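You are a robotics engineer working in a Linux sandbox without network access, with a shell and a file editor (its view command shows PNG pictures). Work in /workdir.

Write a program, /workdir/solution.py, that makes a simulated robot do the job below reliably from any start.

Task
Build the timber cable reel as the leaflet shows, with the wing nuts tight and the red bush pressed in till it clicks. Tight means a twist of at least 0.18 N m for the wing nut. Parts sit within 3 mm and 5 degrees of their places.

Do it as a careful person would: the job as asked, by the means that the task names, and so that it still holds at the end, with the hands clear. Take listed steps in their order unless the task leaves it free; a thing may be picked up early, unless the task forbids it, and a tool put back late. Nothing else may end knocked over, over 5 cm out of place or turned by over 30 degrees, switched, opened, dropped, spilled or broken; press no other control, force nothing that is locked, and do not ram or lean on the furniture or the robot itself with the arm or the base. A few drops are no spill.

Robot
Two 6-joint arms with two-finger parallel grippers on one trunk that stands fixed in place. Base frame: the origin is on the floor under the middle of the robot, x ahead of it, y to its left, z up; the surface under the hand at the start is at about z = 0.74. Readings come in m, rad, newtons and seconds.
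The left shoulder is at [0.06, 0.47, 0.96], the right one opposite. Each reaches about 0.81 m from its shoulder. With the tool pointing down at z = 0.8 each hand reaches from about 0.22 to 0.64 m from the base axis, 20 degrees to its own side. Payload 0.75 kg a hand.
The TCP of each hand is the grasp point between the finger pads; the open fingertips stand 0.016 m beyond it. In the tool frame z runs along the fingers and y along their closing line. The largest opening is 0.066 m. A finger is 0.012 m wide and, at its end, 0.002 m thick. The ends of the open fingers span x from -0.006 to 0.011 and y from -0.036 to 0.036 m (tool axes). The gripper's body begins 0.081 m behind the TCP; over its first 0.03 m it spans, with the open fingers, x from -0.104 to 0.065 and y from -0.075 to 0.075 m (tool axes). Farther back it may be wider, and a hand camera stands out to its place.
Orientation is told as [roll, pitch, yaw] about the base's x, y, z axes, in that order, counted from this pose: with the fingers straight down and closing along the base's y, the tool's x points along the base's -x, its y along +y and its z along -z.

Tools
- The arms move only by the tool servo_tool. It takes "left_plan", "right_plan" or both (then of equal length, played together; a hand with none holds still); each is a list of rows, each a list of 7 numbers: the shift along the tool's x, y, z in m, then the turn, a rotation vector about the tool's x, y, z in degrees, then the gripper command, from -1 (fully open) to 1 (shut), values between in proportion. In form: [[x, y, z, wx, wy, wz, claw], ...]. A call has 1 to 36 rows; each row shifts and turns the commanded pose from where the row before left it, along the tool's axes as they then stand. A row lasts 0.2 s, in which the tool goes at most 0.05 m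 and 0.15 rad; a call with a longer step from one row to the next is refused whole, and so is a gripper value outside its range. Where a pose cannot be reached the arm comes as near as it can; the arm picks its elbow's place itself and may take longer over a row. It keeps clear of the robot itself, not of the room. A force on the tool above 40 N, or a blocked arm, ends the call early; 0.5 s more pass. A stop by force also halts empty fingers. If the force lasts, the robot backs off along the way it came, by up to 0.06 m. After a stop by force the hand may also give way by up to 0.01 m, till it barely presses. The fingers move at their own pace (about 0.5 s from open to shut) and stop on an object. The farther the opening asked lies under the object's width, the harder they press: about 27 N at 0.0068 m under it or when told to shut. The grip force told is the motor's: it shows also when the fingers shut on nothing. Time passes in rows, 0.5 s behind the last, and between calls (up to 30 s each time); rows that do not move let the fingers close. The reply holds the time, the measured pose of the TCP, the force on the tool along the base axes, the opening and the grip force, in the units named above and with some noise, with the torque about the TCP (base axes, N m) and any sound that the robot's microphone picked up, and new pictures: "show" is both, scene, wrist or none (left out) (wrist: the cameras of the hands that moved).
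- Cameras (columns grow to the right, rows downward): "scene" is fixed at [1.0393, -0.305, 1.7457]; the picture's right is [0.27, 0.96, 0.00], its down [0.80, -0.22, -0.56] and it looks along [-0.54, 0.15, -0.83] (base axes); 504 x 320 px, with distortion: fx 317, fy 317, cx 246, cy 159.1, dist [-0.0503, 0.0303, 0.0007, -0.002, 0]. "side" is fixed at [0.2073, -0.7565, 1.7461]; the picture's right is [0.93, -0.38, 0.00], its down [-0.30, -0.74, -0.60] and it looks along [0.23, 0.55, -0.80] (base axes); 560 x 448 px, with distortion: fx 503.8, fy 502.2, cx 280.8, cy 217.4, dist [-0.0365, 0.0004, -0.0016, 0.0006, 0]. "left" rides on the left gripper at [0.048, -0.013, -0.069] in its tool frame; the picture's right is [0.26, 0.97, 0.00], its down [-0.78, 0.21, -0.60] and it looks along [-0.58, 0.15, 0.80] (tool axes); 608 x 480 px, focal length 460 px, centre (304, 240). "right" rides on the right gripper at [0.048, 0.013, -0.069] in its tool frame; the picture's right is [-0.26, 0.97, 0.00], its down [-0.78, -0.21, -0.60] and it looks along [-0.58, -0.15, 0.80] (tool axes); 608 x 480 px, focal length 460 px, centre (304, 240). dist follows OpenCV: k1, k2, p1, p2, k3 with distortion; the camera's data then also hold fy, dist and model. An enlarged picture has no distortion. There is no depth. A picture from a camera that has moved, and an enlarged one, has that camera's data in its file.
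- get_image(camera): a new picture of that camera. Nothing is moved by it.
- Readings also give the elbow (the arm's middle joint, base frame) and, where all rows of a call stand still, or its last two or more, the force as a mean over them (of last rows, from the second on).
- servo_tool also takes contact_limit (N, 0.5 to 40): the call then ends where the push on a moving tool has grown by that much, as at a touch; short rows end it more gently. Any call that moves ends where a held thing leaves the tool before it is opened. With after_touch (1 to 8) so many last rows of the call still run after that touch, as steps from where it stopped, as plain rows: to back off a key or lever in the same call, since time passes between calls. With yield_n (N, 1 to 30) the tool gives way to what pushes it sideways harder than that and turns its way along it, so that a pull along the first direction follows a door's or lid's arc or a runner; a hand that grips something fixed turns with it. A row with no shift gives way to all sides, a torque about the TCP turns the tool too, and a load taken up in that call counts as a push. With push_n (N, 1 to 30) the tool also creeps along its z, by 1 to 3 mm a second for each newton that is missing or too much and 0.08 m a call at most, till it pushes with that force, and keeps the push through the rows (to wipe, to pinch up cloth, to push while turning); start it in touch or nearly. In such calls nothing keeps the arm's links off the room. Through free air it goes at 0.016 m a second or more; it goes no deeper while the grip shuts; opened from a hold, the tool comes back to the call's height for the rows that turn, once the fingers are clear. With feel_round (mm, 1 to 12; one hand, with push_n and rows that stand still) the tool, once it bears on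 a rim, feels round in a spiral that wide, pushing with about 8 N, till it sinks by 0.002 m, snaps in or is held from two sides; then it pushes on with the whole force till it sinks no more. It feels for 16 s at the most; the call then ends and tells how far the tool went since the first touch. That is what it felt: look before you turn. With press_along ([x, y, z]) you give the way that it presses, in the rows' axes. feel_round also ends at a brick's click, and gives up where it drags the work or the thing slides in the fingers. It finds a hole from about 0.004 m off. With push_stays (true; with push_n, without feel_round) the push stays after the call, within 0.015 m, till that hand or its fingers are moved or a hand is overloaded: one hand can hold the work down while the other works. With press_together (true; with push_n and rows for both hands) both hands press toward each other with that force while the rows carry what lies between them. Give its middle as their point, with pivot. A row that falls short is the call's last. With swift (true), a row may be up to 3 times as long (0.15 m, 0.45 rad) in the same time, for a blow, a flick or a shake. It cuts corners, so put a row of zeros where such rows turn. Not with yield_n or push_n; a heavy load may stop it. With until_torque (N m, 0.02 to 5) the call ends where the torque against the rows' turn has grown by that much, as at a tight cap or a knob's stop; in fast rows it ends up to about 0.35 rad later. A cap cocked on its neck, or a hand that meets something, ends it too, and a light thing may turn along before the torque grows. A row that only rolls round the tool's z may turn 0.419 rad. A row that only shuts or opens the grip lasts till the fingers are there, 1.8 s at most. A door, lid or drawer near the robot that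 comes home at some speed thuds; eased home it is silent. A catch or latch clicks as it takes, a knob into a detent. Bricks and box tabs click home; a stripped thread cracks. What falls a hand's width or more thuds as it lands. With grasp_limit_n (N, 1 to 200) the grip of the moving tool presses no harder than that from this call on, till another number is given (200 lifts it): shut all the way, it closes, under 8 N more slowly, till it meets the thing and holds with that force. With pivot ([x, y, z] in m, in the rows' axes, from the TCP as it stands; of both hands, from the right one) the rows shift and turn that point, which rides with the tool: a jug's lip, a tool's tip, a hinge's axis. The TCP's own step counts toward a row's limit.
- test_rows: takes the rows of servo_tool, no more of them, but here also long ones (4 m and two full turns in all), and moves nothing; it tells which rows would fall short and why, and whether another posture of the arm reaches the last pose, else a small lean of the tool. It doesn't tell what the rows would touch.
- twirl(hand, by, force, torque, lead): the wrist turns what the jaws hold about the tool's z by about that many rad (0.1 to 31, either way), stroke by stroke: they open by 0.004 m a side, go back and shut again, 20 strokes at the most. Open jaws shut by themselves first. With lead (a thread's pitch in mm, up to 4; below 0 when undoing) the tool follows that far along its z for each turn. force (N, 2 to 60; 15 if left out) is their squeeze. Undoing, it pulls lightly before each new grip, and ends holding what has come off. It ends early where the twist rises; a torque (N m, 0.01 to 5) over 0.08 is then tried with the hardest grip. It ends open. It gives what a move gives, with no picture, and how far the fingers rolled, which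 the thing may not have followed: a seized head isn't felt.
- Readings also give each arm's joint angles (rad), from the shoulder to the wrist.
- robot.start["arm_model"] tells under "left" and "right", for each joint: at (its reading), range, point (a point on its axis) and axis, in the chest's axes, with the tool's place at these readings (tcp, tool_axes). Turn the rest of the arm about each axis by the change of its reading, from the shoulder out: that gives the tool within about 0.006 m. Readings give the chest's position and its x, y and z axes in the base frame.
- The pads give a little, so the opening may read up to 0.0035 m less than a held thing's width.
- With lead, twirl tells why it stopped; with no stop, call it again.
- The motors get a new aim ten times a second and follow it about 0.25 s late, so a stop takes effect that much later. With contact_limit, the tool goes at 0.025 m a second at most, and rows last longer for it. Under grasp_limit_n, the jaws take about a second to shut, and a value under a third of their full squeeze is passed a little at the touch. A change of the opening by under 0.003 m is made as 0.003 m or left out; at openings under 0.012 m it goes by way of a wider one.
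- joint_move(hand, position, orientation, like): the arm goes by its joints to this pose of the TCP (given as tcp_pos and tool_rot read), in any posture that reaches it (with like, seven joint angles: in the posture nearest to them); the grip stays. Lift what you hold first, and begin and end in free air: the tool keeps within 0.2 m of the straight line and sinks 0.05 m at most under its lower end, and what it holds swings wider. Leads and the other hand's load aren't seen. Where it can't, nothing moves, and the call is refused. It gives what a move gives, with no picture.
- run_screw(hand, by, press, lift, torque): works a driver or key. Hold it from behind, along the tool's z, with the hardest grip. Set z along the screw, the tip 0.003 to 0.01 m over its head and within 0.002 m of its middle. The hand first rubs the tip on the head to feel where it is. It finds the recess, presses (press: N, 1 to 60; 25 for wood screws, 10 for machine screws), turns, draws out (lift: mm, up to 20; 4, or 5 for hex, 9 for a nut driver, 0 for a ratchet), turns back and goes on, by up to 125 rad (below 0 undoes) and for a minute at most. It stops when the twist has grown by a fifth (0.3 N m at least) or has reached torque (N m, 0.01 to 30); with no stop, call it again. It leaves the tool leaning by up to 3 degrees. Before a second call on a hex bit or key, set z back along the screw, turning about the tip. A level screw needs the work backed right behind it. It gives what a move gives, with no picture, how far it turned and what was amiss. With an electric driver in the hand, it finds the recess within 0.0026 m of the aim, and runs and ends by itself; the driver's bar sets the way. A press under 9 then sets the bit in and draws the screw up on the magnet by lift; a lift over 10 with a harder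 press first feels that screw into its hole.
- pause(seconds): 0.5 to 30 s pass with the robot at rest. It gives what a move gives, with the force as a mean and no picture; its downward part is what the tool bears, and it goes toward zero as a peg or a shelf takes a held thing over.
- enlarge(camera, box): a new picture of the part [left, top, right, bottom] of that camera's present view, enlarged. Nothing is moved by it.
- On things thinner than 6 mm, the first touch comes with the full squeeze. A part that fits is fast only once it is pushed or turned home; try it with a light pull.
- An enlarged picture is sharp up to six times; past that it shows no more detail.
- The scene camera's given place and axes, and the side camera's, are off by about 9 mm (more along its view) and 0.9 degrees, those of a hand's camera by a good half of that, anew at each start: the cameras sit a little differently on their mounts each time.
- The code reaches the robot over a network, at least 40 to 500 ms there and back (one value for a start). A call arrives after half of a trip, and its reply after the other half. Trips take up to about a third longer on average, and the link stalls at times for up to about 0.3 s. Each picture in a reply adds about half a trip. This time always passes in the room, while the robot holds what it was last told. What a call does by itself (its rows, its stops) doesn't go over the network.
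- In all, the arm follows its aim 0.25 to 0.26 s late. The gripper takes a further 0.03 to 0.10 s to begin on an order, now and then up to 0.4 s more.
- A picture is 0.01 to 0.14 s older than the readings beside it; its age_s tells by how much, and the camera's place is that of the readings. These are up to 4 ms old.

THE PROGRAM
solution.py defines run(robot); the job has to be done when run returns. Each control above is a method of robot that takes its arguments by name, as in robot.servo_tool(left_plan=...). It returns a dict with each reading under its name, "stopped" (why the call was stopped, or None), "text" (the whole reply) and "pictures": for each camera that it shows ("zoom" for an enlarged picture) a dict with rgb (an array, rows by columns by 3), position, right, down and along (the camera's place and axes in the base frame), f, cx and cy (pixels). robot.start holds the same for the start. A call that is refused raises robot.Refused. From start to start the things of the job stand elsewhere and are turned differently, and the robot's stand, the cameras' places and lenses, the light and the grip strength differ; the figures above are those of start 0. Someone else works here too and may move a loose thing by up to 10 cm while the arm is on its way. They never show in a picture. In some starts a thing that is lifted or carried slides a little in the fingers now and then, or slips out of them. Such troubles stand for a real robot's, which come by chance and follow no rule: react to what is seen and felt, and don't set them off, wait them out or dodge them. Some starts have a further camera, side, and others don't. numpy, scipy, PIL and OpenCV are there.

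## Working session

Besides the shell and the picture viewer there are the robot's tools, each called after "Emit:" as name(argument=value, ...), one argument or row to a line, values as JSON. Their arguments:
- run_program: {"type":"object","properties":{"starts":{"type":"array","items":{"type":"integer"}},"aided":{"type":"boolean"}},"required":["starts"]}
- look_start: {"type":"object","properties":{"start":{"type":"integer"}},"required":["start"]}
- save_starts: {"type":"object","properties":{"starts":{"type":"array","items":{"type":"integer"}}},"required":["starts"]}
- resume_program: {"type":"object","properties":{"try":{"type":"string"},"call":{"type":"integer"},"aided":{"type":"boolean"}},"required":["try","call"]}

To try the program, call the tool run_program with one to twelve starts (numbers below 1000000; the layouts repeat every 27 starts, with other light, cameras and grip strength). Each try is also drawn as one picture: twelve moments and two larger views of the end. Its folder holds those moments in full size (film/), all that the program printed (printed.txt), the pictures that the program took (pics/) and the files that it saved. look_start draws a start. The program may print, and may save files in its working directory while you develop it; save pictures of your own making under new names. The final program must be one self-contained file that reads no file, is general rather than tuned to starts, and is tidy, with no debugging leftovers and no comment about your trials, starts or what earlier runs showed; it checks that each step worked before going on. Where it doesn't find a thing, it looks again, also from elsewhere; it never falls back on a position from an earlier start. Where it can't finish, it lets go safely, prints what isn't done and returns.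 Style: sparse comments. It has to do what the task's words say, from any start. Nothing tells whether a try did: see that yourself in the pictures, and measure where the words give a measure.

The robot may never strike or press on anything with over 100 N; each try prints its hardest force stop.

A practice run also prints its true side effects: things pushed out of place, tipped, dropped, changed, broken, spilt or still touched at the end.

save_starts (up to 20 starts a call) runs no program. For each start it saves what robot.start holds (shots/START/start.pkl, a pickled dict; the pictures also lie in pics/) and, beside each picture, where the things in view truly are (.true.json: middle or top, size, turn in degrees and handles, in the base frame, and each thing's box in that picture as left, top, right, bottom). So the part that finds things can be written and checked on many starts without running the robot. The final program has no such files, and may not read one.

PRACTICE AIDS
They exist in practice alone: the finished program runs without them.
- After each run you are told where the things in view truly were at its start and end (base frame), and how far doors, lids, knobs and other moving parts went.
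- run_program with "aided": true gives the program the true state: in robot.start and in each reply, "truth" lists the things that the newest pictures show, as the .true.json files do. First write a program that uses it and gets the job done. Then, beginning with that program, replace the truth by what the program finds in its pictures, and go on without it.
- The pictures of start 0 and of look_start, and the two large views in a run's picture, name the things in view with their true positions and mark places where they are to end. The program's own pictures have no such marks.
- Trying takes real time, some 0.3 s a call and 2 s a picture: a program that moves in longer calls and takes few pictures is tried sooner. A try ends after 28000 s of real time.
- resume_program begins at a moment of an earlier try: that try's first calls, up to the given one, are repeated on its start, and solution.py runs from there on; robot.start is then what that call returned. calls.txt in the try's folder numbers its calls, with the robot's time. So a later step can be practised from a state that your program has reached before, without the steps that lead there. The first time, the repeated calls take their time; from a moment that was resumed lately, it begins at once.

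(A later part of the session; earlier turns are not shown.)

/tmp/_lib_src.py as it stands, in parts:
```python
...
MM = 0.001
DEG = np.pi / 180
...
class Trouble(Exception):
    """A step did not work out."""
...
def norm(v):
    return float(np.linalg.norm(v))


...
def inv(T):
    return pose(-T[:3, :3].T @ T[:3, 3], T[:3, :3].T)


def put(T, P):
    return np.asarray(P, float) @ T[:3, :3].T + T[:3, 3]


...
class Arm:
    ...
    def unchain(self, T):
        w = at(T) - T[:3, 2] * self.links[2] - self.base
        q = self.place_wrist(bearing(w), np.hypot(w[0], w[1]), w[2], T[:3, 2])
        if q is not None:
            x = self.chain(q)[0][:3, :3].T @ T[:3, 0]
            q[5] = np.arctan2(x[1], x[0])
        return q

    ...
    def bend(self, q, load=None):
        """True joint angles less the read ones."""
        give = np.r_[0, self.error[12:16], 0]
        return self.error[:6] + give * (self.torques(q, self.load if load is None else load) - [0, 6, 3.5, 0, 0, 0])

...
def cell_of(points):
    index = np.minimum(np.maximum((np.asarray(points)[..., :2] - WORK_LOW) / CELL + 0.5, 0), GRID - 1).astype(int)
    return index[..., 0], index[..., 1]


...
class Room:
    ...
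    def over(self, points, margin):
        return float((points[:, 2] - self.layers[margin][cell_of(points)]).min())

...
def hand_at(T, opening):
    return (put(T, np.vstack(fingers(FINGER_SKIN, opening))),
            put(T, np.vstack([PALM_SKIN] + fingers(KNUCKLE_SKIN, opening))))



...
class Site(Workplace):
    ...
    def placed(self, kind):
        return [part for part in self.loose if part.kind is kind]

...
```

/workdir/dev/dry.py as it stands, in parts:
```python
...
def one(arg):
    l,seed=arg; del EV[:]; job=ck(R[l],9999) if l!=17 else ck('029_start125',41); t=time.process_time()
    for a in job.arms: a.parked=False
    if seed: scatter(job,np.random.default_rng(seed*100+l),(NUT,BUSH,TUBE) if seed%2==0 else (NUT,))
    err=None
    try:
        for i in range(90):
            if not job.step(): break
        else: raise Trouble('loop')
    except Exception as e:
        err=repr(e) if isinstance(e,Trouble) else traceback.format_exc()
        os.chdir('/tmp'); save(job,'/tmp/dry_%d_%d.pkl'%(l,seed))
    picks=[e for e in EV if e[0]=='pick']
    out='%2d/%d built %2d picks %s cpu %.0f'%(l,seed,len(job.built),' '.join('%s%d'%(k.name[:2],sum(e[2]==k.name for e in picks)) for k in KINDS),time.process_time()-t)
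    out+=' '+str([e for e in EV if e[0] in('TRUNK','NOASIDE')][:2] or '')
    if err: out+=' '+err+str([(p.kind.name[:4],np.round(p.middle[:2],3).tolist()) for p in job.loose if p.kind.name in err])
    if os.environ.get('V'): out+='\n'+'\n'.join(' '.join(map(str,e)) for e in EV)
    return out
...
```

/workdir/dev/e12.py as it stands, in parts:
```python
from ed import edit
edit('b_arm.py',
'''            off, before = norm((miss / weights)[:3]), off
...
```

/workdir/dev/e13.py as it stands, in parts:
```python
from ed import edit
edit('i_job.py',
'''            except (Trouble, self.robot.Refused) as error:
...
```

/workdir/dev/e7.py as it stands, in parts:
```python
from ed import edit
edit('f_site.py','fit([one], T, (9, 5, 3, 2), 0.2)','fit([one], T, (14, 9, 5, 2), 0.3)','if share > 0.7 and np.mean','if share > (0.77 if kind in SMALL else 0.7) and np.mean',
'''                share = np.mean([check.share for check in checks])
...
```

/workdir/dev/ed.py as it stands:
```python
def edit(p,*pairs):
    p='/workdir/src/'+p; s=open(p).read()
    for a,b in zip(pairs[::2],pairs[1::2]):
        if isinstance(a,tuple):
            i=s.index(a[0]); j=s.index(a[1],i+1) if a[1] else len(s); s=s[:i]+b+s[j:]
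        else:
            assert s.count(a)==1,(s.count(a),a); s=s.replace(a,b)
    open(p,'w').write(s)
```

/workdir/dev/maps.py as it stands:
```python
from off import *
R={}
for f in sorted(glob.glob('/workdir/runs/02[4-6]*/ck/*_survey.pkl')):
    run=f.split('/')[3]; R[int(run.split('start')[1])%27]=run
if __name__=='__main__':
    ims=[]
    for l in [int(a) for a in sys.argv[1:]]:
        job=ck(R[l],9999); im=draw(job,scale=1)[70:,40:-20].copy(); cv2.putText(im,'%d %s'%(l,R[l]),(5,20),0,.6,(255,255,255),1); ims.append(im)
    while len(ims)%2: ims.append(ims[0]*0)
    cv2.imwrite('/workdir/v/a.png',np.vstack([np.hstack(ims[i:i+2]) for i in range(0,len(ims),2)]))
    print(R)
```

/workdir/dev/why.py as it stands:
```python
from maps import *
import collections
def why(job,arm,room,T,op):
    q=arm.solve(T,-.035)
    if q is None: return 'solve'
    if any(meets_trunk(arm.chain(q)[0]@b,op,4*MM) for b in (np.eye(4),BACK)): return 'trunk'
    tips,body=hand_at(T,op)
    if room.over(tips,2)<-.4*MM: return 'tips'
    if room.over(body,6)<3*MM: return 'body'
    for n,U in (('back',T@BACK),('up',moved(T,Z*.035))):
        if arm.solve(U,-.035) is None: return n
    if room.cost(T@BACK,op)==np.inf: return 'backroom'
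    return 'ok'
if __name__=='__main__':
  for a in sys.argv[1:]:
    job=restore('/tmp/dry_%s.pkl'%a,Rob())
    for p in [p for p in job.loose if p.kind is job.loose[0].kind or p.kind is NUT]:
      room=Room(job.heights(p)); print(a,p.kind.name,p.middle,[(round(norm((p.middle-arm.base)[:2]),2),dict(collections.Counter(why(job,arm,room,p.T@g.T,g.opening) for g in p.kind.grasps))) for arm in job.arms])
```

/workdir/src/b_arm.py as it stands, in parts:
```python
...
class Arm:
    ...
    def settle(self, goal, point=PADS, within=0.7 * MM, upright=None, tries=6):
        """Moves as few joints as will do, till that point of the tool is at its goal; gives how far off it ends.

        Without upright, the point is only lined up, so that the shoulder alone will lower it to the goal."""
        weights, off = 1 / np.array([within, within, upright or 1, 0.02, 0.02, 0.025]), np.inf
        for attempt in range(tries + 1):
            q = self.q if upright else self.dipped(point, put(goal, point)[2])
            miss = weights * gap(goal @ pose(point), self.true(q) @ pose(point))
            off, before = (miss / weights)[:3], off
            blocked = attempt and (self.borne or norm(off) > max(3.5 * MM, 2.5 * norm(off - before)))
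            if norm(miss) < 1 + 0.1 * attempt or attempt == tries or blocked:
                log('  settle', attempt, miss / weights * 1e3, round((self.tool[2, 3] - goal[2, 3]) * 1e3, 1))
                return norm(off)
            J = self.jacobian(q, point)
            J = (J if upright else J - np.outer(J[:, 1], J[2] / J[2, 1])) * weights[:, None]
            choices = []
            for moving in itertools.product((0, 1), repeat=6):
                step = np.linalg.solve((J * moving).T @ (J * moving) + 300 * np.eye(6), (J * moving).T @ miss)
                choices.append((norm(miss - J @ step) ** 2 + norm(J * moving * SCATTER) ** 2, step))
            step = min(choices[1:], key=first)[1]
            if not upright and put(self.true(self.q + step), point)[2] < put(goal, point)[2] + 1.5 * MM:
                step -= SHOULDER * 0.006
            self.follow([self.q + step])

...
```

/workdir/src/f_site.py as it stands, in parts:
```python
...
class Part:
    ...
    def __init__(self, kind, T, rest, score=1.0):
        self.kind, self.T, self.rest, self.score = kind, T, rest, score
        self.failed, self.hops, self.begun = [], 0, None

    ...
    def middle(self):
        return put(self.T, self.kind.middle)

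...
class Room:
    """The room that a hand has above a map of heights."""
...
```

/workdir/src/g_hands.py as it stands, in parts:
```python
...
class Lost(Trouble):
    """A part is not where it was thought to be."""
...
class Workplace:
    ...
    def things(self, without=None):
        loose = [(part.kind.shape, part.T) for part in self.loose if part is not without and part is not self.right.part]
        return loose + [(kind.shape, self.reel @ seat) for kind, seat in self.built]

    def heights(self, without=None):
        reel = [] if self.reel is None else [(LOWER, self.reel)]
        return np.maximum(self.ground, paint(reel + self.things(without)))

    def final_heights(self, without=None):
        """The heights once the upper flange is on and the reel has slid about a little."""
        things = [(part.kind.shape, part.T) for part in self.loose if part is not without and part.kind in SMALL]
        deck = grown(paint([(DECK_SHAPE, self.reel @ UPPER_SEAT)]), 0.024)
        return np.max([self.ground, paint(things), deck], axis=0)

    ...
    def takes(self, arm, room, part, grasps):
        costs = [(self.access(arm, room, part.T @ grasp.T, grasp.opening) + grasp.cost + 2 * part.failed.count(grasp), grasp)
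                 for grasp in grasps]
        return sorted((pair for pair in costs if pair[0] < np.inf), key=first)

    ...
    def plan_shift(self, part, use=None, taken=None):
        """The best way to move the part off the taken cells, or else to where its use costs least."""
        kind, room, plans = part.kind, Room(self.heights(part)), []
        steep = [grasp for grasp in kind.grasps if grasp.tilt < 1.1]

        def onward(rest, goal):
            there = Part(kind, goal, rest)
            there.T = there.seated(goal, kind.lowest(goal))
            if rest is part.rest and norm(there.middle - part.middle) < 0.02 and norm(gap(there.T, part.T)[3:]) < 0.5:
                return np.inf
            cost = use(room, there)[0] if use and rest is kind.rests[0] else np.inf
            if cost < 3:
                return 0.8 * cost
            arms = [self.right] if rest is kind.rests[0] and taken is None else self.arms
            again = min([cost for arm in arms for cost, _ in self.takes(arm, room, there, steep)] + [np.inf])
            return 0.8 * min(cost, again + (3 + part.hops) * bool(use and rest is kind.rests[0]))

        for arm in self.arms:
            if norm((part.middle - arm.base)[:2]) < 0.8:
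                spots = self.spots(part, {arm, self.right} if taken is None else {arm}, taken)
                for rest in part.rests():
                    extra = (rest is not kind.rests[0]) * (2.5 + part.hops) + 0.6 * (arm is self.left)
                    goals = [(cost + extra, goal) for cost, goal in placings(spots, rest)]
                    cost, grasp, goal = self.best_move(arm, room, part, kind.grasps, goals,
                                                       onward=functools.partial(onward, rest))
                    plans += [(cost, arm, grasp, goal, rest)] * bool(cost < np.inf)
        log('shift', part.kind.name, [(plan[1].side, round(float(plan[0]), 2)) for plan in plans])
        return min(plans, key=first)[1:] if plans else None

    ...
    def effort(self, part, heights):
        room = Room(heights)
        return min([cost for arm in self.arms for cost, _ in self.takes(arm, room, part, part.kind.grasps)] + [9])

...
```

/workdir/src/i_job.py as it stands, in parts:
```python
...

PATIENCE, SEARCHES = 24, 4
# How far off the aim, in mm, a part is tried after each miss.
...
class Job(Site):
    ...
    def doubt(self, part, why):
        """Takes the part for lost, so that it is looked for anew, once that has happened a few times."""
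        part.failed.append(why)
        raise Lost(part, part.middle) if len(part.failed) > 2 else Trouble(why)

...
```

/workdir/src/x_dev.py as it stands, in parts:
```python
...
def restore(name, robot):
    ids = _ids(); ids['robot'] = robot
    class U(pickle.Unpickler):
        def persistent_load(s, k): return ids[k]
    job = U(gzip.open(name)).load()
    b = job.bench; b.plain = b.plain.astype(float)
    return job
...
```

```bash
cd /workdir/dev; cat > e14.py <<'EOF'
from ed import edit
edit('b_arm.py',
'''            blocked = attempt and (self.borne or norm(off) > max(3.5 * MM, 2.5 * norm(off - before)))
''','''            stuck = off[2] < 1 * MM and norm(off) > max(4 * MM, 2.5 * norm(off - before))
''',
'''attempt == tries or blocked:''','''attempt == tries or attempt and (self.borne or stuck):''')
edit('g_hands.py',
'''        kind, room, plans = part.kind, Room(self.heights(part)), []
''','''        # Each time that there was no way, the hand is let a little closer to things.
        kind, room, plans = part.kind, Room(np.maximum(self.heights(part) - 2.5 * MM * part.doubts, 0)), []
''',
)
edit('f_site.py','self.failed, self.hops, self.begun = [], 0, None','self.failed, self.hops, self.doubts, self.begun = [], 0, 0, None')
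edit('i_job.py',
'''        part.failed.append(why)
        raise Lost(part, part.middle) if len(part.failed) > 2 else Trouble(why)''',
'''        part.doubts += 1
        raise Lost(part, part.middle) if part.doubts > 2 else Trouble(why)''',
'PATIENCE, SEARCHES = 24, 4','PATIENCE, SEARCHES = 40, 4')
EOF
python3 e14.py; grep -n "failed" ../src/[a-w]*.py; cat > t.py <<'EOF'
from why import *
for call in (760,768,776,784):
    job=ck('030_start152',call)
    p=job.placed(NUT)[0]; a=job.right
    for d in (0,1,2):
        room=Room(np.maximum(job.heights(p)-2.5*MM*d,0)); print(call,d,[(round(c,1),round(g.tilt/DEG),round(g.width*1e3,1),g.cost) for c,g in job.takes(a,room,p,NUT.grasps)])
for f in sorted(glob.glob('/workdir/runs/030_start152/ck/*'))[:60:3]:
    job=restore(f,Rob()); p=min(job.placed(NUT),key=lambda p:-p.middle[0]); print(f[-25:],len(job.built),job.effort(p,job.heights(p)),job.effort(p,job.final_heights(p)))
EOF
python3 t.py | sed 's/np.float64//g'
```

```text
../src/f_site.py:13:        self.failed, self.hops, self.doubts, self.begun = [], 0, 0, None
../src/g_hands.py:222:        part.failed.append(grasp)
../src/g_hands.py:253:        if not -grasp.give - 0.3 * MM * (len(part.failed) - 1) < arm.width - grasp.width < 1.7 * MM:
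../src/g_hands.py:285:        part.rest, part.failed = rest, []
../src/g_hands.py:314:        costs = [(self.access(arm, room, part.T @ grasp.T, grasp.opening) + grasp.cost + 2 * part.failed.count(grasp), grasp)
../src/g_hands.py:384:            if part.kind in SMALL and part.begun is None and part.hops + len(part.failed) < 3:
../src/i_job.py:31:        parts = sorted(self.placed(kind), key=lambda part: norm(part.middle - self.right.base) + 0.1 * len(part.failed))
../src/i_job.py:218:            nut.begun, nut.failed = self.start_nut(seat), []
../src/i_job.py:284:            bush.begun, bush.failed = seat, []
760 0 []
760 1 [((7.3), 49, 32.7, 3.5)]
760 2 [((5.7), 49, 32.7, 1.8), ((7.3), 49, 32.7, 3.5)]
768 0 []
768 1 []
768 2 []
776 0 []
776 1 []
776 2 [((7.2), 49, 32.7, 3.5)]
784 0 []
784 1 [((7.2), 49, 32.7, 3.5)]
784 2 [((5.6), 49, 32.7, 1.8), ((7.2), 49, 32.7, 3.5)]
k/0040_0.5157_-0.1021.pkl 0 9 9
ck/0078_0.6811_0.3648.pkl 1 9 9
k/0123_0.5770_-0.7061.pkl 2 9 9
ck/0173_0.7541_0.3483.pkl 4 9 9
k/0227_0.5760_-0.7021.pkl 5 9 9
ck/0281_0.6676_0.4333.pkl 7 9 9
k/0329_0.6002_-0.6883.pkl 8 9 9
ck/0384_0.7203_0.3229.pkl 11 9 9
ck/0423_0.5727_0.3431.pkl 12 9 9
ck/0466_0.6315_0.3258.pkl 14 9 9
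ck/0570_0.7056_0.3185.pkl 15 9 9
ck/0613_0.7074_0.3951.pkl 15 9 9
ck/0703_0.6296_0.3981.pkl 16 9 9
ck/0768_0.7598_0.5926.pkl 17 9 9
k/0780_0.7566_-0.6326.pkl 17 9 9
k/0806_0.5825_-0.0988.pkl 17 0.005988321382023638 0.005988321382023638
```

```bash
cd /workdir/dev; cat > t.py <<'EOF'
from why import *
for run,call in (('030_start152',768),('030_start152',760),('029_start125',354)):
    job=ck(run,call)
    p=min(job.placed(NUT),key=lambda p:-p.middle[0]); a=job.right; job.loose=[p]
    room=Room(job.heights(p)); print(run,call)
    for k,g in enumerate(NUT.grasps):
        T=p.T@g.T; aim=a.unchain(T)
        if aim is None: continue
        q=aim-a.bend(aim-a.bend(aim))
        if q[1]>1.2 or g.tilt>1.2 and 0: continue
        tips,body=hand_at(T,g.opening); i=(body[:,2]-room.layers[6][cell_of(body)]).argmin()
        print(k,round(np.degrees(np.arccos(-T[2,2]))),round(g.width*1e3,1),g.cost,'q',q.round(2),'tips %.1f body %.1f'%(room.over(tips,2)*1e3,room.over(body,6)*1e3),(put(inv(T),body[i])*1e3).round(),(body[i]*1e3).round(),why(job,a,room,T,g.opening))
EOF
python3 t.py | sed 's/np.float64//g'
```

```text
030_start152 768
154 47 31.0 1.8 q [0.62 1.17 0.85 0.38 0.31 2.63] tips -2.0 body -105.1 [-112.   -6. -111.] [ 515. -149.  749.] tips
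155 47 31.0 1.8 q [ 0.62  1.19  0.8   0.34  0.35 -0.46] tips -1.9 body -1.7 [  41.   -6. -178.] [ 527. -154.  852.] solve
166 43 31.0 3.5 q [0.62 1.2  0.75 0.24 0.45 2.78] tips -0.0 body -91.4 [-112.   -6. -111.] [ 516. -148.  763.] solve
167 47 31.0 3.5 q [0.62 1.17 0.85 0.38 0.32 2.64] tips -0.0 body -103.1 [-112.   -6. -111.] [ 515. -149.  751.] body
168 47 31.0 3.5 q [ 0.62  1.18  0.8   0.34  0.35 -0.46] tips 0.1 body 0.3 [  41.   -6. -178.] [ 527. -154.  854.] solve
179 43 32.7 1.8 q [ 0.69  1.18  0.8  -0.33  0.42 -2.73] tips -2.0 body -82.6 [-112.   24. -125.] [ 490. -143.  771.] solve
180 47 32.7 1.8 q [ 0.7   1.15  0.89 -0.49  0.3  -2.57] tips -2.0 body -95.1 [-112.   24. -125.] [ 489. -144.  759.] tips
181 47 32.7 1.8 q [ 0.7   1.16  0.85 -0.44  0.33  0.52] tips -7.9 body 20.7 [ 64. -36. -68.] [ 565. -116.  761.] tips
182 43 32.7 1.8 q [ 0.69  1.2   0.74 -0.3   0.46  0.39] tips -4.6 body 22.1 [ 21.  45. -45.] [569. -21. 780.] solve
192 43 32.7 3.5 q [ 0.69  1.17  0.8  -0.33  0.42 -2.73] tips -0.0 body -80.6 [-112.   24. -125.] [ 490. -143.  773.] body
193 47 32.7 3.5 q [ 0.7   1.15  0.9  -0.48  0.3  -2.57] tips -0.0 body -93.1 [-112.   24. -125.] [ 489. -144.  761.] body
194 47 32.7 3.5 q [ 0.7   1.16  0.85 -0.44  0.33  0.52] tips -5.9 body 22.7 [ 64. -36. -68.] [ 565. -116.  763.] tips
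195 43 32.7 3.5 q [ 0.69  1.19  0.74 -0.3   0.46  0.38] tips -2.6 body 24.1 [ 21.  45. -45.] [569. -21. 782.] solve
030_start152 760
154 47 31.0 1.8 q [0.62 1.17 0.85 0.33 0.3  2.71] tips -2.0 body -105.1 [-112.   -6. -111.] [ 513. -147.  749.] tips
155 47 31.0 1.8 q [ 0.63  1.18  0.8   0.29  0.34 -0.39] tips -1.9 body -1.7 [  41.   -6. -178.] [ 525. -152.  852.] solve
166 43 31.0 3.5 q [0.63 1.2  0.75 0.2  0.44 2.83] tips -0.0 body -91.4 [-112.   -6. -111.] [ 514. -146.  763.] solve
167 47 31.0 3.5 q [0.62 1.17 0.86 0.32 0.3  2.71] tips -0.0 body -103.1 [-112.   -6. -111.] [ 513. -147.  751.] body
168 47 31.0 3.5 q [ 0.63  1.18  0.81  0.29  0.34 -0.39] tips 0.1 body 0.3 [  41.   -6. -178.] [ 525. -152.  854.] solve
179 43 32.7 1.8 q [ 0.7   1.18  0.79 -0.37  0.44 -2.67] tips -2.0 body -82.6 [-112.   24. -125.] [ 489. -140.  771.] solve
180 47 32.7 1.8 q [ 0.7   1.16  0.88 -0.54  0.31 -2.5 ] tips -2.0 body -95.1 [-112.   24. -125.] [ 487. -141.  759.] tips
181 47 32.7 1.8 q [ 0.7   1.17  0.84 -0.49  0.34  0.59] tips -4.0 body 20.7 [ 64. -36. -68.] [ 564. -115.  761.] tips
192 43 32.7 3.5 q [ 0.7   1.18  0.79 -0.36  0.44 -2.67] tips -0.0 body -80.6 [-112.   24. -125.] [ 489. -140.  773.] solve
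193 47 32.7 3.5 q [ 0.7   1.15  0.89 -0.53  0.32 -2.51] tips -0.0 body -93.1 [-112.   24. -125.] [ 487. -141.  761.] body
194 47 32.7 3.5 q [ 0.7   1.16  0.84 -0.48  0.35  0.58] tips -2.0 body 22.7 [ 64. -36. -68.] [ 564. -115.  763.] tips
195 43 32.7 3.5 q [ 0.7   1.2   0.73 -0.34  0.48  0.44] tips -1.1 body 24.1 [ 21.  45. -45.] [570. -20. 782.] solve
029_start125 354
153 43 31.0 1.8 q [0.62 1.19 0.77 0.26 0.43 2.75] tips -2.0 body -68.5 [-112.   18. -135.] [ 520. -179.  779.] solve
154 47 31.0 1.8 q [0.62 1.16 0.87 0.41 0.31 2.6 ] tips -2.0 body -81.4 [-112.   18. -135.] [ 519. -181.  766.] tips
155 47 31.0 1.8 q [ 0.62  1.18  0.82  0.37  0.34 -0.49] tips -1.9 body 20.7 [ 64. -36. -68.] [ 593. -131.  761.] tips
166 43 31.0 3.5 q [0.62 1.19 0.77 0.26 0.44 2.75] tips -0.0 body -66.5 [-112.   18. -135.] [ 520. -179.  781.] solve
167 47 31.0 3.5 q [0.62 1.16 0.87 0.41 0.31 2.6 ] tips -0.0 body -79.4 [-112.   18. -135.] [ 519. -181.  768.] body
168 47 31.0 3.5 q [ 0.62  1.17  0.82  0.37  0.34 -0.49] tips 0.1 body 22.7 [ 64. -36. -68.] [ 593. -131.  763.] ok
179 43 32.7 1.8 q [ 0.69  1.17  0.82 -0.32  0.41 -2.73] tips -2.0 body -6.1 [-112.   30.  -96.] [ 510. -141.  750.] tips
180 47 32.7 1.8 q [ 0.7   1.14  0.92 -0.48  0.28 -2.57] tips -2.0 body -17.1 [-112.   30.  -96.] [ 510. -141.  739.] tips
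181 47 32.7 1.8 q [ 0.7   1.15  0.87 -0.44  0.31  0.52] tips -1.9 body 20.7 [ 64. -36. -68.] [ 564. -118.  761.] tips
182 43 32.7 1.8 q [ 0.69  1.19  0.76 -0.3   0.44  0.38] tips -1.9 body 27.6 [ 64. -36. -68.] [ 566. -117.  768.] solve
192 43 32.7 3.5 q [ 0.69  1.16  0.82 -0.32  0.41 -2.74] tips -0.0 body -4.1 [-112.   30.  -96.] [ 510. -141.  752.] body
193 47 32.7 3.5 q [ 0.7   1.14  0.92 -0.48  0.28 -2.58] tips -0.0 body -15.1 [-112.   30.  -96.] [ 510. -141.  741.] body
194 47 32.7 3.5 q [ 0.7   1.15  0.87 -0.43  0.31  0.52] tips 0.1 body 22.7 [ 64. -36. -68.] [ 564. -118.  763.] ok
195 43 32.7 3.5 q [ 0.69  1.18  0.77 -0.3   0.45  0.38] tips 0.1 body 29.6 [ 64. -36. -68.] [ 566. -117.  770.] solve
```

```bash
cd /workdir; ls; ls src dev keep | head -120; cat mk.sh final.sh; wc -l src/*.py
```

```text
__pycache__
dev
final.sh
keep
mk.sh
mont.py
pics
runs
shots
solution.py
src
start0
top.py
v
dev:
__pycache__
base.py
cal2.pkl
cal2.py
cal3.py
cal4.py
ck
cmd1.py
cmd2.py
cmd3.py
cmd4.py
cmdev.py
cmdfit.py
cmdset.py
cmdset2.py
cmdtune.py
cov.py
cov2.py
ctrack.py
dd.py
dry.py
e1.py
e10.py
e11.py
e12.py
e13.py
e14.py
e15.py
e2.py
e3.py
e4.py
e5.py
e6.py
e7.py
e8.py
e9.py
ed.py
ef.py
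fg.py
fg2.py
fl1.pkl
fl1.py
fl2.pkl
fl2.py
fl3.py
fz.py
geo1.py
geo2.py
geo3.py
hev.py
hev2.py
hev3.py
hl.py
hl2.py
hlib.py
hook.py
hset.py
ins.py
insb.py
kin1.py
kin2.py
kin3.py
kn.py
kn2.py
lay.py
lib.py
m_bush.py
m_fin.py
m_low.py
m_nut.py
m_rack.py
m_rack2.py
m_stave.py
m_tube.py
m_up.py
maps.py
maps2.py
meas.py
miss.py
np.py
nps.py
off.py
poses.pkl
pv.py
q0.py
replay.py
resume.txt
rv.py
show.py
sl.py
sl2.py
sl3.py
sm.py
sn.py
st.py
st2.py
stp.py
t.py
t1.py
t2.py
t3.py
t8.py
t_d.py
t_f.py
t_s.py
tab.py
tch.py
tf.py
tf2.py
tf3.py
tf4.py
tf5.py
tf6.py
tf7.py
tf8.py
tf9.py
tl.py
tr.py
tr2.py
#!/bin/sh
cd /workdir; cat src/[a-w]_*.py "$@" > solution.py; python3 -m py_compile solution.py
#!/bin/sh
cd /workdir; cat src/[a-w]_*.py src/z_run.py | grep -v -E '^\s*(if heard: )?(log|snap|rep)\(' > solution.py; python3 -m py_compile solution.py
grep -n -E '\b(log|snap|rep)\(' solution.py
   123 src/a_math.py
   343 src/b_arm.py
   290 src/c_vision.py
   250 src/d_parts.py
   111 src/e_calib.py
   317 src/f_site.py
   388 src/g_hands.py
   240 src/h_survey.py
   482 src/i_job.py
    98 src/x_dev.py
    19 src/y_exp.py
     7 src/z_run.py
  2668 total
```

```bash
cd /workdir; cat src/a_math.py src/b_arm.py
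```

```text
"""Builds the timber cable reel: tube, eight staves, upper flange, washers, wing nuts, red bush."""
import contextlib
import copy
import functools
import itertools

import cv2
import numpy as np
from scipy.optimize import least_squares
from scipy.spatial import ConvexHull

cv2.setNumThreads(1)
MM = 0.001
DEG = np.pi / 180
BENCH = 0.74
X, Y, Z = np.eye(3)


class Trouble(Exception):
    """A step did not work out."""


# ---------------------------------------------------------------- poses

def unit(v):
    return v / (np.linalg.norm(v, axis=-1, keepdims=True) + 1e-12)


def norm(v):
    return float(np.linalg.norm(v))


def first(pair):
    return pair[0]


def wrap(a, period=2 * np.pi):
    return (a + period / 2) % period - period / 2


def heading(a):
    return np.array([np.cos(a), np.sin(a), 0.0])


def bearing(v):
    return float(np.arctan2(v[1], v[0]))


def rot(v):
    return cv2.Rodrigues(np.asarray(v, float))[0]


def rotvec(R):
    v = 0.5 * np.array([R[2, 1] - R[1, 2], R[0, 2] - R[2, 0], R[1, 0] - R[0, 1]])
    s, c = norm(v), (R[0, 0] + R[1, 1] + R[2, 2] - 1) / 2
    if s < 1e-6:
        return v if c > 0 else cv2.Rodrigues(np.ascontiguousarray(R[:3, :3]))[0].ravel()
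    return v * np.arctan2(s, c) / s


def swing(a, b):
    """The least rotation that takes direction a to direction b."""
    v = np.cross(a, b)
    return rot(unit(v) * np.arctan2(norm(v), a @ b))


def pose(p=(0, 0, 0), R=None):
    T = np.eye(4)
    T[:3, 3] = p
    if R is not None:
        T[:3, :3] = R
    return T


def flat(x, y, z, yaw=0.0):
    return pose((x, y, z), rot(Z * yaw))


def inv(T):
    return pose(-T[:3, :3].T @ T[:3, 3], T[:3, :3].T)


def put(T, P):
    return np.asarray(P, float) @ T[:3, :3].T + T[:3, 3]


def at(T):
    return T[:3, 3].copy()


def yaw_of(T):
    return bearing(T[:3, 0])


def lean_of(T):
    return float(np.arccos(np.clip(T[2, 2], -1, 1)))


def moved(T, v):
    return pose(v) @ T


def nudge(T, d):
    """T shifted by d[:3] and turned about its own origin by d[3:], both along the outer axes."""
    return pose(T[:3, 3] + d[:3], rot(d[3:]) @ T[:3, :3])


def gap(A, B):
    """The nudge that takes B to A."""
    return np.r_[A[:3, 3] - B[:3, 3], rotvec(A[:3, :3] @ B[:3, :3].T)]


def levelled(T):
    return pose(at(T), swing(T[:3, 2], Z) @ T[:3, :3])


def skew(v):
    return np.array([[0, -v[2], v[1]], [v[2], 0, -v[0]], [-v[1], v[0], 0]])


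def downward(yaw, pitch=0.0):
    """Tool axes with the camera looking toward yaw, the fingers leaning that way by pitch."""
    return rot(Z * yaw) @ rot(-Y * pitch) @ np.diag([-1.0, 1.0, -1.0])


# ---------------------------------------------------------------- arms

WRIST_TO_TOOL = np.array([[0.0, 0, 1], [0, 1, 0], [-1, 0, 0]])
OPENING, TIP, PAD = 66 * MM, 15.7 * MM, 4 * MM
# How far each joint gives under the arm's own weight and under a load, in rad per N m.
SAG, SOFTNESS = np.array([(0, 2.6, 2.2, 10, 4, 0), (0, 6, 8, 30, 18, 0)]) * 1e-3
# Half the band in which friction holds each joint against its command, in rad, and what each N m adds to it.
STICTION, DRAG = np.array([(2, 4.2, 5, 2.3, 3.4, 4), (0, 1.4, 0.8, 0, 0, 0)]) * 1e-3
PADS = np.array([PAD, 0, 0.01])
SHOULDER, ROLL = np.eye(6)[[1, 5]]
# How far off a joint ends once it has been moved.
SCATTER = np.array([1.2, 2.6, 1.8, 2.0, 2.0, 2.0]) * 1e-3


class Arm:
    """One arm: its kinematics, the error of its readings and its moves. Poses are true poses."""

    def __init__(self, robot, side):
        self.robot, self.side, self.reply = robot, side, robot.start
        model = robot.start['arm_model'][side]
        joints = [0, 1, 3, 4, 5, 6]
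        points = np.array(model['point'] + [model['tcp']])
        self.mirror = 1 if side == 'right' else -1
        self.signs = np.array([self.mirror, 1, 1, self.mirror, 1, self.mirror])
        self.base = points[1] + robot.start['chest position']
        self.links = [norm(points[b] - points[a]) for a, b in ((1, 3), (3, 5), (5, 7))]
        upper = points[3] - points[1]
        self.rest = np.arctan2(upper[2], upper[:2] @ unit(points[5, :2] - points[1, :2])) + model['at'][1]
        self.limits = np.array(model['range'])[joints]
        self.error = np.zeros(16)
        self.load = 0.0
        self.opening = OPENING
        self.doubt = 61
        self.looked = None
        self.parked = self.clicked = False
        self.part = self.grasp = self.held = None
        self.read(robot.start)
        self.slack = self.droop(self.q)[0]
        self.lens = inv(self.chain(self.q)[0]) @ camera_pose(robot.start['pictures'][side])

    def chain(self, q):
        """Tool pose, joint axes and points on them, for the arm without errors."""
        turn = rot(Z * q[0])
        lift = self.rest - q[1]
        elbow = self.base + turn @ np.array([np.cos(lift), 0, np.sin(lift)]) * self.links[0]
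        fore = turn @ rot(Y * (q[1] + q[2] - np.pi / 2))
        wrist = elbow + fore[:, 0] * self.links[1]
        hand = fore @ rot(X * q[3]) @ rot(Y * q[4])
        T = pose(wrist + hand[:, 0] * self.links[2], hand @ rot(X * q[5]) @ WRIST_TO_TOOL)
        axes = np.array([Z, turn[:, 1], turn[:, 1], fore[:, 0], hand[:, 1], hand[:, 0]])
        return T, axes, np.array([self.base, self.base, elbow, wrist, wrist, wrist])

    def place_wrist(self, azimuth, out, up, pointing):
        """The first five joints for a wrist place and a finger direction, or None."""
        a, b, _ = self.links
        span = np.hypot(out, up)
        if not 0.12 < span < a + b - 1e-4:
            return None
        lift = np.arctan2(up, out) + np.arccos((a * a + span * span - b * b) / (2 * a * span))
        pitch = np.arctan2(up - a * np.sin(lift), out - a * np.cos(lift))
        d = (rot(Z * azimuth) @ rot(-Y * pitch)).T @ pointing
        shoulder = self.rest - lift
        return np.array([azimuth, shoulder, np.pi / 2 - shoulder - pitch,
                         np.arctan2(d[1], -d[2]), np.arccos(np.clip(d[0], -1, 1)), 0.0])

    def unchain(self, T):
        w = at(T) - T[:3, 2] * self.links[2] - self.base
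        q = self.place_wrist(bearing(w), np.hypot(w[0], w[1]), w[2], T[:3, 2])
        if q is not None:
            x = self.chain(q)[0][:3, :3].T @ T[:3, 0]
            q[5] = np.arctan2(x[1], x[0])
        return q

    def torques(self, q, load):
        """Gravity's torque on each joint, from rough link masses."""
        T, axes, points = self.chain(q)
        places = np.array([(points[1] + points[2]) / 2, (points[2] + points[3]) / 2, put(T, (0, 0, -0.115)), at(T)])
        weights = np.array([7.8, 6.9, 8.8, load]) * (np.arange(6)[:, None] <= [1, 2, 4, 4])
        arms = weights @ places - weights.sum(1)[:, None] * points
        return axes[:, 1] * arms[:, 0] - axes[:, 0] * arms[:, 1]

    def bend(self, q, load=None):
        """True joint angles less the read ones."""
        give = np.r_[0, self.error[12:16], 0]
        return self.error[:6] + give * (self.torques(q, self.load if load is None else load) - [0, 6, 3.5, 0, 0, 0])

    def droop(self, q):
        """How far off the joints the command lies that bears their load, and friction's band round it."""
        own, loaded = self.torques(q, 0), self.torques(q, self.load)
        return -SAG * own - SOFTNESS * (loaded - own), STICTION + DRAG * np.abs(loaded)

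    def true(self, q, load=None):
        return self.chain(q + self.bend(q, load))[0]

    def mount(self):
        return self.lens @ pose(self.error[6:9], rot(self.error[9:12]))

    def solve(self, T, spare=0.0):
        """Joint readings at which the tool truly is at T, or None."""
        aim = self.unchain(T)
        if aim is None:
            return None
        q = aim - self.bend(aim - self.bend(aim))
        room = np.minimum(q - self.limits[:, 0], self.limits[:, 1] - q)
        straight = np.pi / 2 - self.rest
        if room.min() < 0.08 + spare or q[2] < straight + 0.2 + spare or q[4] < 0.2 + spare or abs(q[3]) > 2.0:
            return None
        return q

    def read(self, reply):
        self.reply = reply
        angles = np.array(reply[self.side + '_joint angles'])[[0, 1, 3, 4, 5, 6]] * self.signs
        roll, pitch, yaw = reply[self.side + '_tool_rot']
        T = pose(reply[self.side + '_tcp_pos'], rot(Z * yaw) @ rot(Y * pitch) @ rot(X * roll) @ downward(0))
        q = self.unchain(T)
        self.q = q if q is not None and np.abs(q - angles).max() < 0.02 else angles

    @property
    def tool(self):
        return self.true(self.q)

    @property
    def width(self):
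        return self.reply[self.side + '_width']

    @property
    def twist(self):
        return self.reply[self.side + '_wrist_torque'][2]

    @property
    def borne(self):
        return self.reply[self.side + '_contact_force'][2] > 7.5

    def send(self, rows, aim=None, **options):
        """Runs rows that take the joints' command to aim, or leave it. False if they ended early."""
        claw = float(np.clip(1 - 2 * self.opening / OPENING, -1, 1))
        rows = [[float(v) for v in row] + [claw] for row in rows]
        aim = self.q + self.slack if aim is None else aim
        self.parked = False
        self.read(self.robot.servo_tool(**{self.side + '_plan': rows}, **options))
        heard = self.reply['text'].partition('heard:')[2].partition('\n')[0]
        if heard: log('  HEARD', heard)
        self.clicked |= 'snap' in heard or 'click' in heard
        stopped = self.reply['stopped'] or 'out of reach' in self.reply['text']
        self.slack = self.droop(self.q)[0] if stopped else aim - self.q
        return not stopped

    def follow(self, path, rest=0, show=None, bearing_on=False, lead=1, **options):
        """Runs through joint readings, leading each joint by its sag and friction. False if it ended early."""
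        path = list(path)
        while path:
            sag, band = self.droop(self.q)
            last, lag, rows = self.q, np.clip(self.slack - sag, -lead * band, lead * band), []
            T = self.chain(last + self.slack)[0]
            while path and len(rows) < 30:
                q = path.pop(0)
                sag, band = self.droop(q)
                lag = np.where(np.abs(q - last) > 4e-4, np.sign(q - last) * lead * band, lag)
                U = self.chain(q + sag + lag)[0]
                d = gap(inv(T) @ U, np.eye(4))
                count = int(max(norm(d[:3]) / 0.049, norm(d[3:]) / 0.148)) + 1
                rows += [np.r_[rot(-d[3:] * k / count) @ d[:3], d[3:] / DEG] / count for k in range(count)]
                T, last = U, q
            rows += [np.zeros(6)] * (0 if path else rest)
            if not self.send(rows, last + sag + lag, **options, **({'show': show} if show and not path else {})):
                return False
            if lead and not bearing_on and not self.borne:
                self.slack = np.clip(self.slack, sag - band, sag + band)
        return True

    def arc(self, start, goal):
        """Joint readings from start to goal, with the wrist going round the shoulder."""
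        ends = []
        for q in (start, goal):
            T, _, points = self.chain(q)
            w = points[3] - self.base
            ends.append(np.r_[q[0], w @ heading(q[0]), w[2], rot(-Z * q[0]) @ T[:3, 2], q[5] + q[3] * np.cos(q[4])])
        d = ends[1] - ends[0]
        shift = norm(at(self.chain(goal)[0]) - at(self.chain(start)[0]))
        path = []
        for t in eased(max(shift / 0.038, abs(d[0]) / 0.085, np.hypot(norm(d[3:6]), d[6] - d[0]) / 0.125))[:-1]:
            s = ends[0] + t * d
            pointing = unit(s[3:6])
            up = s[2] + self.links[2] * (s[5] - pointing[2])
            q = self.place_wrist(s[0], min(s[1], np.sqrt(0.603 ** 2 - up ** 2)), up, rot(Z * s[0]) @ pointing)
            q[5] = s[6] - q[3] * np.cos(q[4])
            path.append(np.clip(q, self.limits[:, 0] + 0.06, self.limits[:, 1] - 0.06))
        return path + [goal]

    def line(self, start, goal, step=0.025):
        """Joint readings along the straight way between two poses."""
        d = gap(goal, start)
        path = [self.solve(nudge(start, d * t), -0.06) for t in eased(max(norm(d[:3]) / step, norm(d[3:]) / 0.11))]
        if any(q is None for q in path) or np.abs(np.diff(path + path[-1:], axis=0)).max() > 1.0:
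            raise Trouble('the %s hand cannot go straight there' % self.side)
        return path

    def glide(self, goal, step=0.025, **options):
        return self.follow(self.line(self.tool, goal, step), **options)

    def raised(self, T, height):
        """T lifted to that height, and drawn in as far as the arm's reach asks."""
        inward = -heading(bearing(at(T) - self.base))
        for pull in np.arange(0, 0.2, 0.01):
            U = moved(T, Z * max(height - T[2, 3], 0) + inward * pull)
            if self.solve(U, -0.04) is not None:
                return U
        raise Trouble('the %s hand cannot rise there' % self.side)

    def rise(self, T, height):
        """Joint readings from T up to that height."""
        steps = eased((height - T[2, 3]) / 0.035) if height > T[2, 3] + 0.003 else []
        return [self.solve(self.raised(T, T[2, 3] + t * (height - T[2, 3])), -0.06) for t in steps]

    def across(self, start, goal):
        """Like arc, but by way of an upright hand where the wrist would pass through straight."""
        path = self.arc(start, goal)
        if min(q[4] for q in path) < min(start[4], goal[4], 0.3) - 0.03:
            middle = self.chain(path[len(path) // 2])[0]
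            upright = self.raised(pose(at(middle), swing(middle[:3, 2], -Z) @ middle[:3, :3]), 0)
            via = self.solve(upright, -0.06)
            path = self.arc(start, via) + self.arc(via, goal)
        return path

    def viewpoint(self, target, R, distance, row=120):
        """The pose with axes R that has the target in that picture row, so far from the camera."""
        return pose(target - R @ put(self.mount(), unit(np.array([0, (row - 240) / 460, 1])) * distance), R)

    def jacobian(self, q, point):
        _, axes, places = self.chain(q + self.bend(q))
        return np.vstack([np.cross(axes, put(self.true(q), point) - places).T, axes.T])

    def dipped(self, point, z):
        """The joints as they are, but with the shoulder turned till that point of the tool is at z."""
        q = self.q
        for _ in range(2):
            q = q + SHOULDER * (z - put(self.true(q), point)[2]) / self.jacobian(q, point)[2, 1]
        return q

    def settle(self, goal, point=PADS, within=0.7 * MM, upright=None, tries=6):
        """Moves as few joints as will do, till that point of the tool is at its goal; gives how far off it ends.

        Without upright, the point is only lined up, so that the shoulder alone will lower it to the goal."""
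        weights, off = 1 / np.array([within, within, upright or 1, 0.02, 0.02, 0.025]), np.inf
        for attempt in range(tries + 1):
            q = self.q if upright else self.dipped(point, put(goal, point)[2])
            miss = weights * gap(goal @ pose(point), self.true(q) @ pose(point))
            off, before = (miss / weights)[:3], off
            stuck = off[2] < 1 * MM and norm(off) > max(4 * MM, 2.5 * norm(off - before))
            if norm(miss) < 1 + 0.1 * attempt or attempt == tries or attempt and (self.borne or stuck):
                log('  settle', attempt, miss / weights * 1e3, round((self.tool[2, 3] - goal[2, 3]) * 1e3, 1))
                return norm(off)
            J = self.jacobian(q, point)
            J = (J if upright else J - np.outer(J[:, 1], J[2] / J[2, 1])) * weights[:, None]
            choices = []
            for moving in itertools.product((0, 1), repeat=6):
                step = np.linalg.solve((J * moving).T @ (J * moving) + 300 * np.eye(6), (J * moving).T @ miss)
                choices.append((norm(miss - J @ step) ** 2 + norm(J * moving * SCATTER) ** 2, step))
            step = min(choices[1:], key=first)[1]
            if not upright and put(self.true(self.q + step), point)[2] < put(goal, point)[2] + 1.5 * MM:
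                step -= SHOULDER * 0.006
            self.follow([self.q + step])

    def poise(self, goal, point, height):
        """The pose from which the shoulder alone lowers that point of the tool by height to its goal."""
        q = self.solve(goal, -0.06)
        if q is None:
            raise Trouble('the %s hand does not reach there' % self.side)
        return self.true(q + SHOULDER * height / self.jacobian(q, point)[2, 1])

    def line_up(self, goal, point, **options):
        """Brings that point of the tool to just above its goal."""
        above = self.poise(goal, point, 6 * MM)
        self.follow(self.line(self.tool, moved(above, Z * 5 * MM), 0.012) + [self.solve(above, -0.06)])
        return self.settle(goal, point, **options)

    def dip(self, point, z, beyond, step=4 * MM):
        """Lowers that point to z by the shoulder alone, and gives its height once it is there or borne."""
        start = self.q
        for extra in np.arange(0, beyond + 1e-6, step):
            aim = self.dipped(point, z - extra)
            self.follow([start + SHOULDER * (aim - start)], bearing_on=True)
            height = put(self.tool, point)[2]
            if height < z + 1.5 * MM:
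                break
        log('  dip', extra * 1e3, round((height - z) * 1e3, 1))
        return height

    def borne_down(self, q, beyond):
        """The joints led past q by that much, so that the tool pushes straight down."""
        lever = self.jacobian(q, np.zeros(3))[2]
        push = np.array([0, lever[1], 0.6 * lever[2], 0, 0, 0])
        return q - push * beyond / (push @ lever)

    def press(self, goal, beyond, step=0.008):
        """Goes to the goal and bears down; gives how far above the goal the tool stays."""
        path = self.line(self.tool, goal, step)
        self.follow(path + [self.borne_down(path[-1], beyond)], bearing_on=True)
        return self.tool[2, 3] - goal[2, 3]

    def touch_down(self, goal, within):
        """Lines up over the goal and goes down to it and on, till something bears the tool."""
        self.line_up(goal, PADS, within=within, tries=3)
        start, last, level = self.q, np.inf, put(goal, PADS)[2]
        for beyond in np.arange(2, 20, 3.5) * MM:
            self.follow([start + SHOULDER * (self.dipped(PADS, level - beyond) - start)], bearing_on=True)
            height = put(self.tool, PADS)[2] - level
            borne = self.borne and (height < 1.5 * MM or last < np.inf)
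            if height + beyond > 2 * MM and (borne or height > last - 1.3 * MM):
                break
            last = height
        log('  touch', beyond * 1e3, gap(self.tool, goal) * 1e3, self.reply[self.side + '_contact_force'])

    def roll(self, angle, pace=0.4, **options):
        """Turns the last joint alone, by pace a row. False if it ended early."""
        count = int(abs(angle) / pace) + 1
        return self.send([ROLL * angle / DEG / count] * count, self.q + self.slack + ROLL * angle, **options)

    def grip(self, opening):
        """Sets the fingers, with any push taken off the arm."""
        self.opening = opening
        self.follow([self.q], rest=2, lead=0)

    def look(self):
        """A picture taken at rest."""
        if self.side not in self.reply['pictures'] or self.looked is self.reply:
            self.send([np.zeros(6)], show='wrist')
        self.looked = self.reply
        return View(self.reply['pictures'][self.side], self)


def eased(rows):
    """Shares of a way that takes that many rows at full pace, with a gentle start and end."""
    n = int(rows + 1.7) if rows > 0.3 else 1
    pace = np.minimum(np.minimum(np.arange(n) + 1, n - np.arange(n) - 0.3) / 2, 1)
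    return np.cumsum(pace) / pace.sum()


def camera_pose(picture):
    u, _, v = np.linalg.svd(np.stack([picture['right'], picture['down'], picture['along']], 1))
    return pose(picture['position'], u @ v)
```

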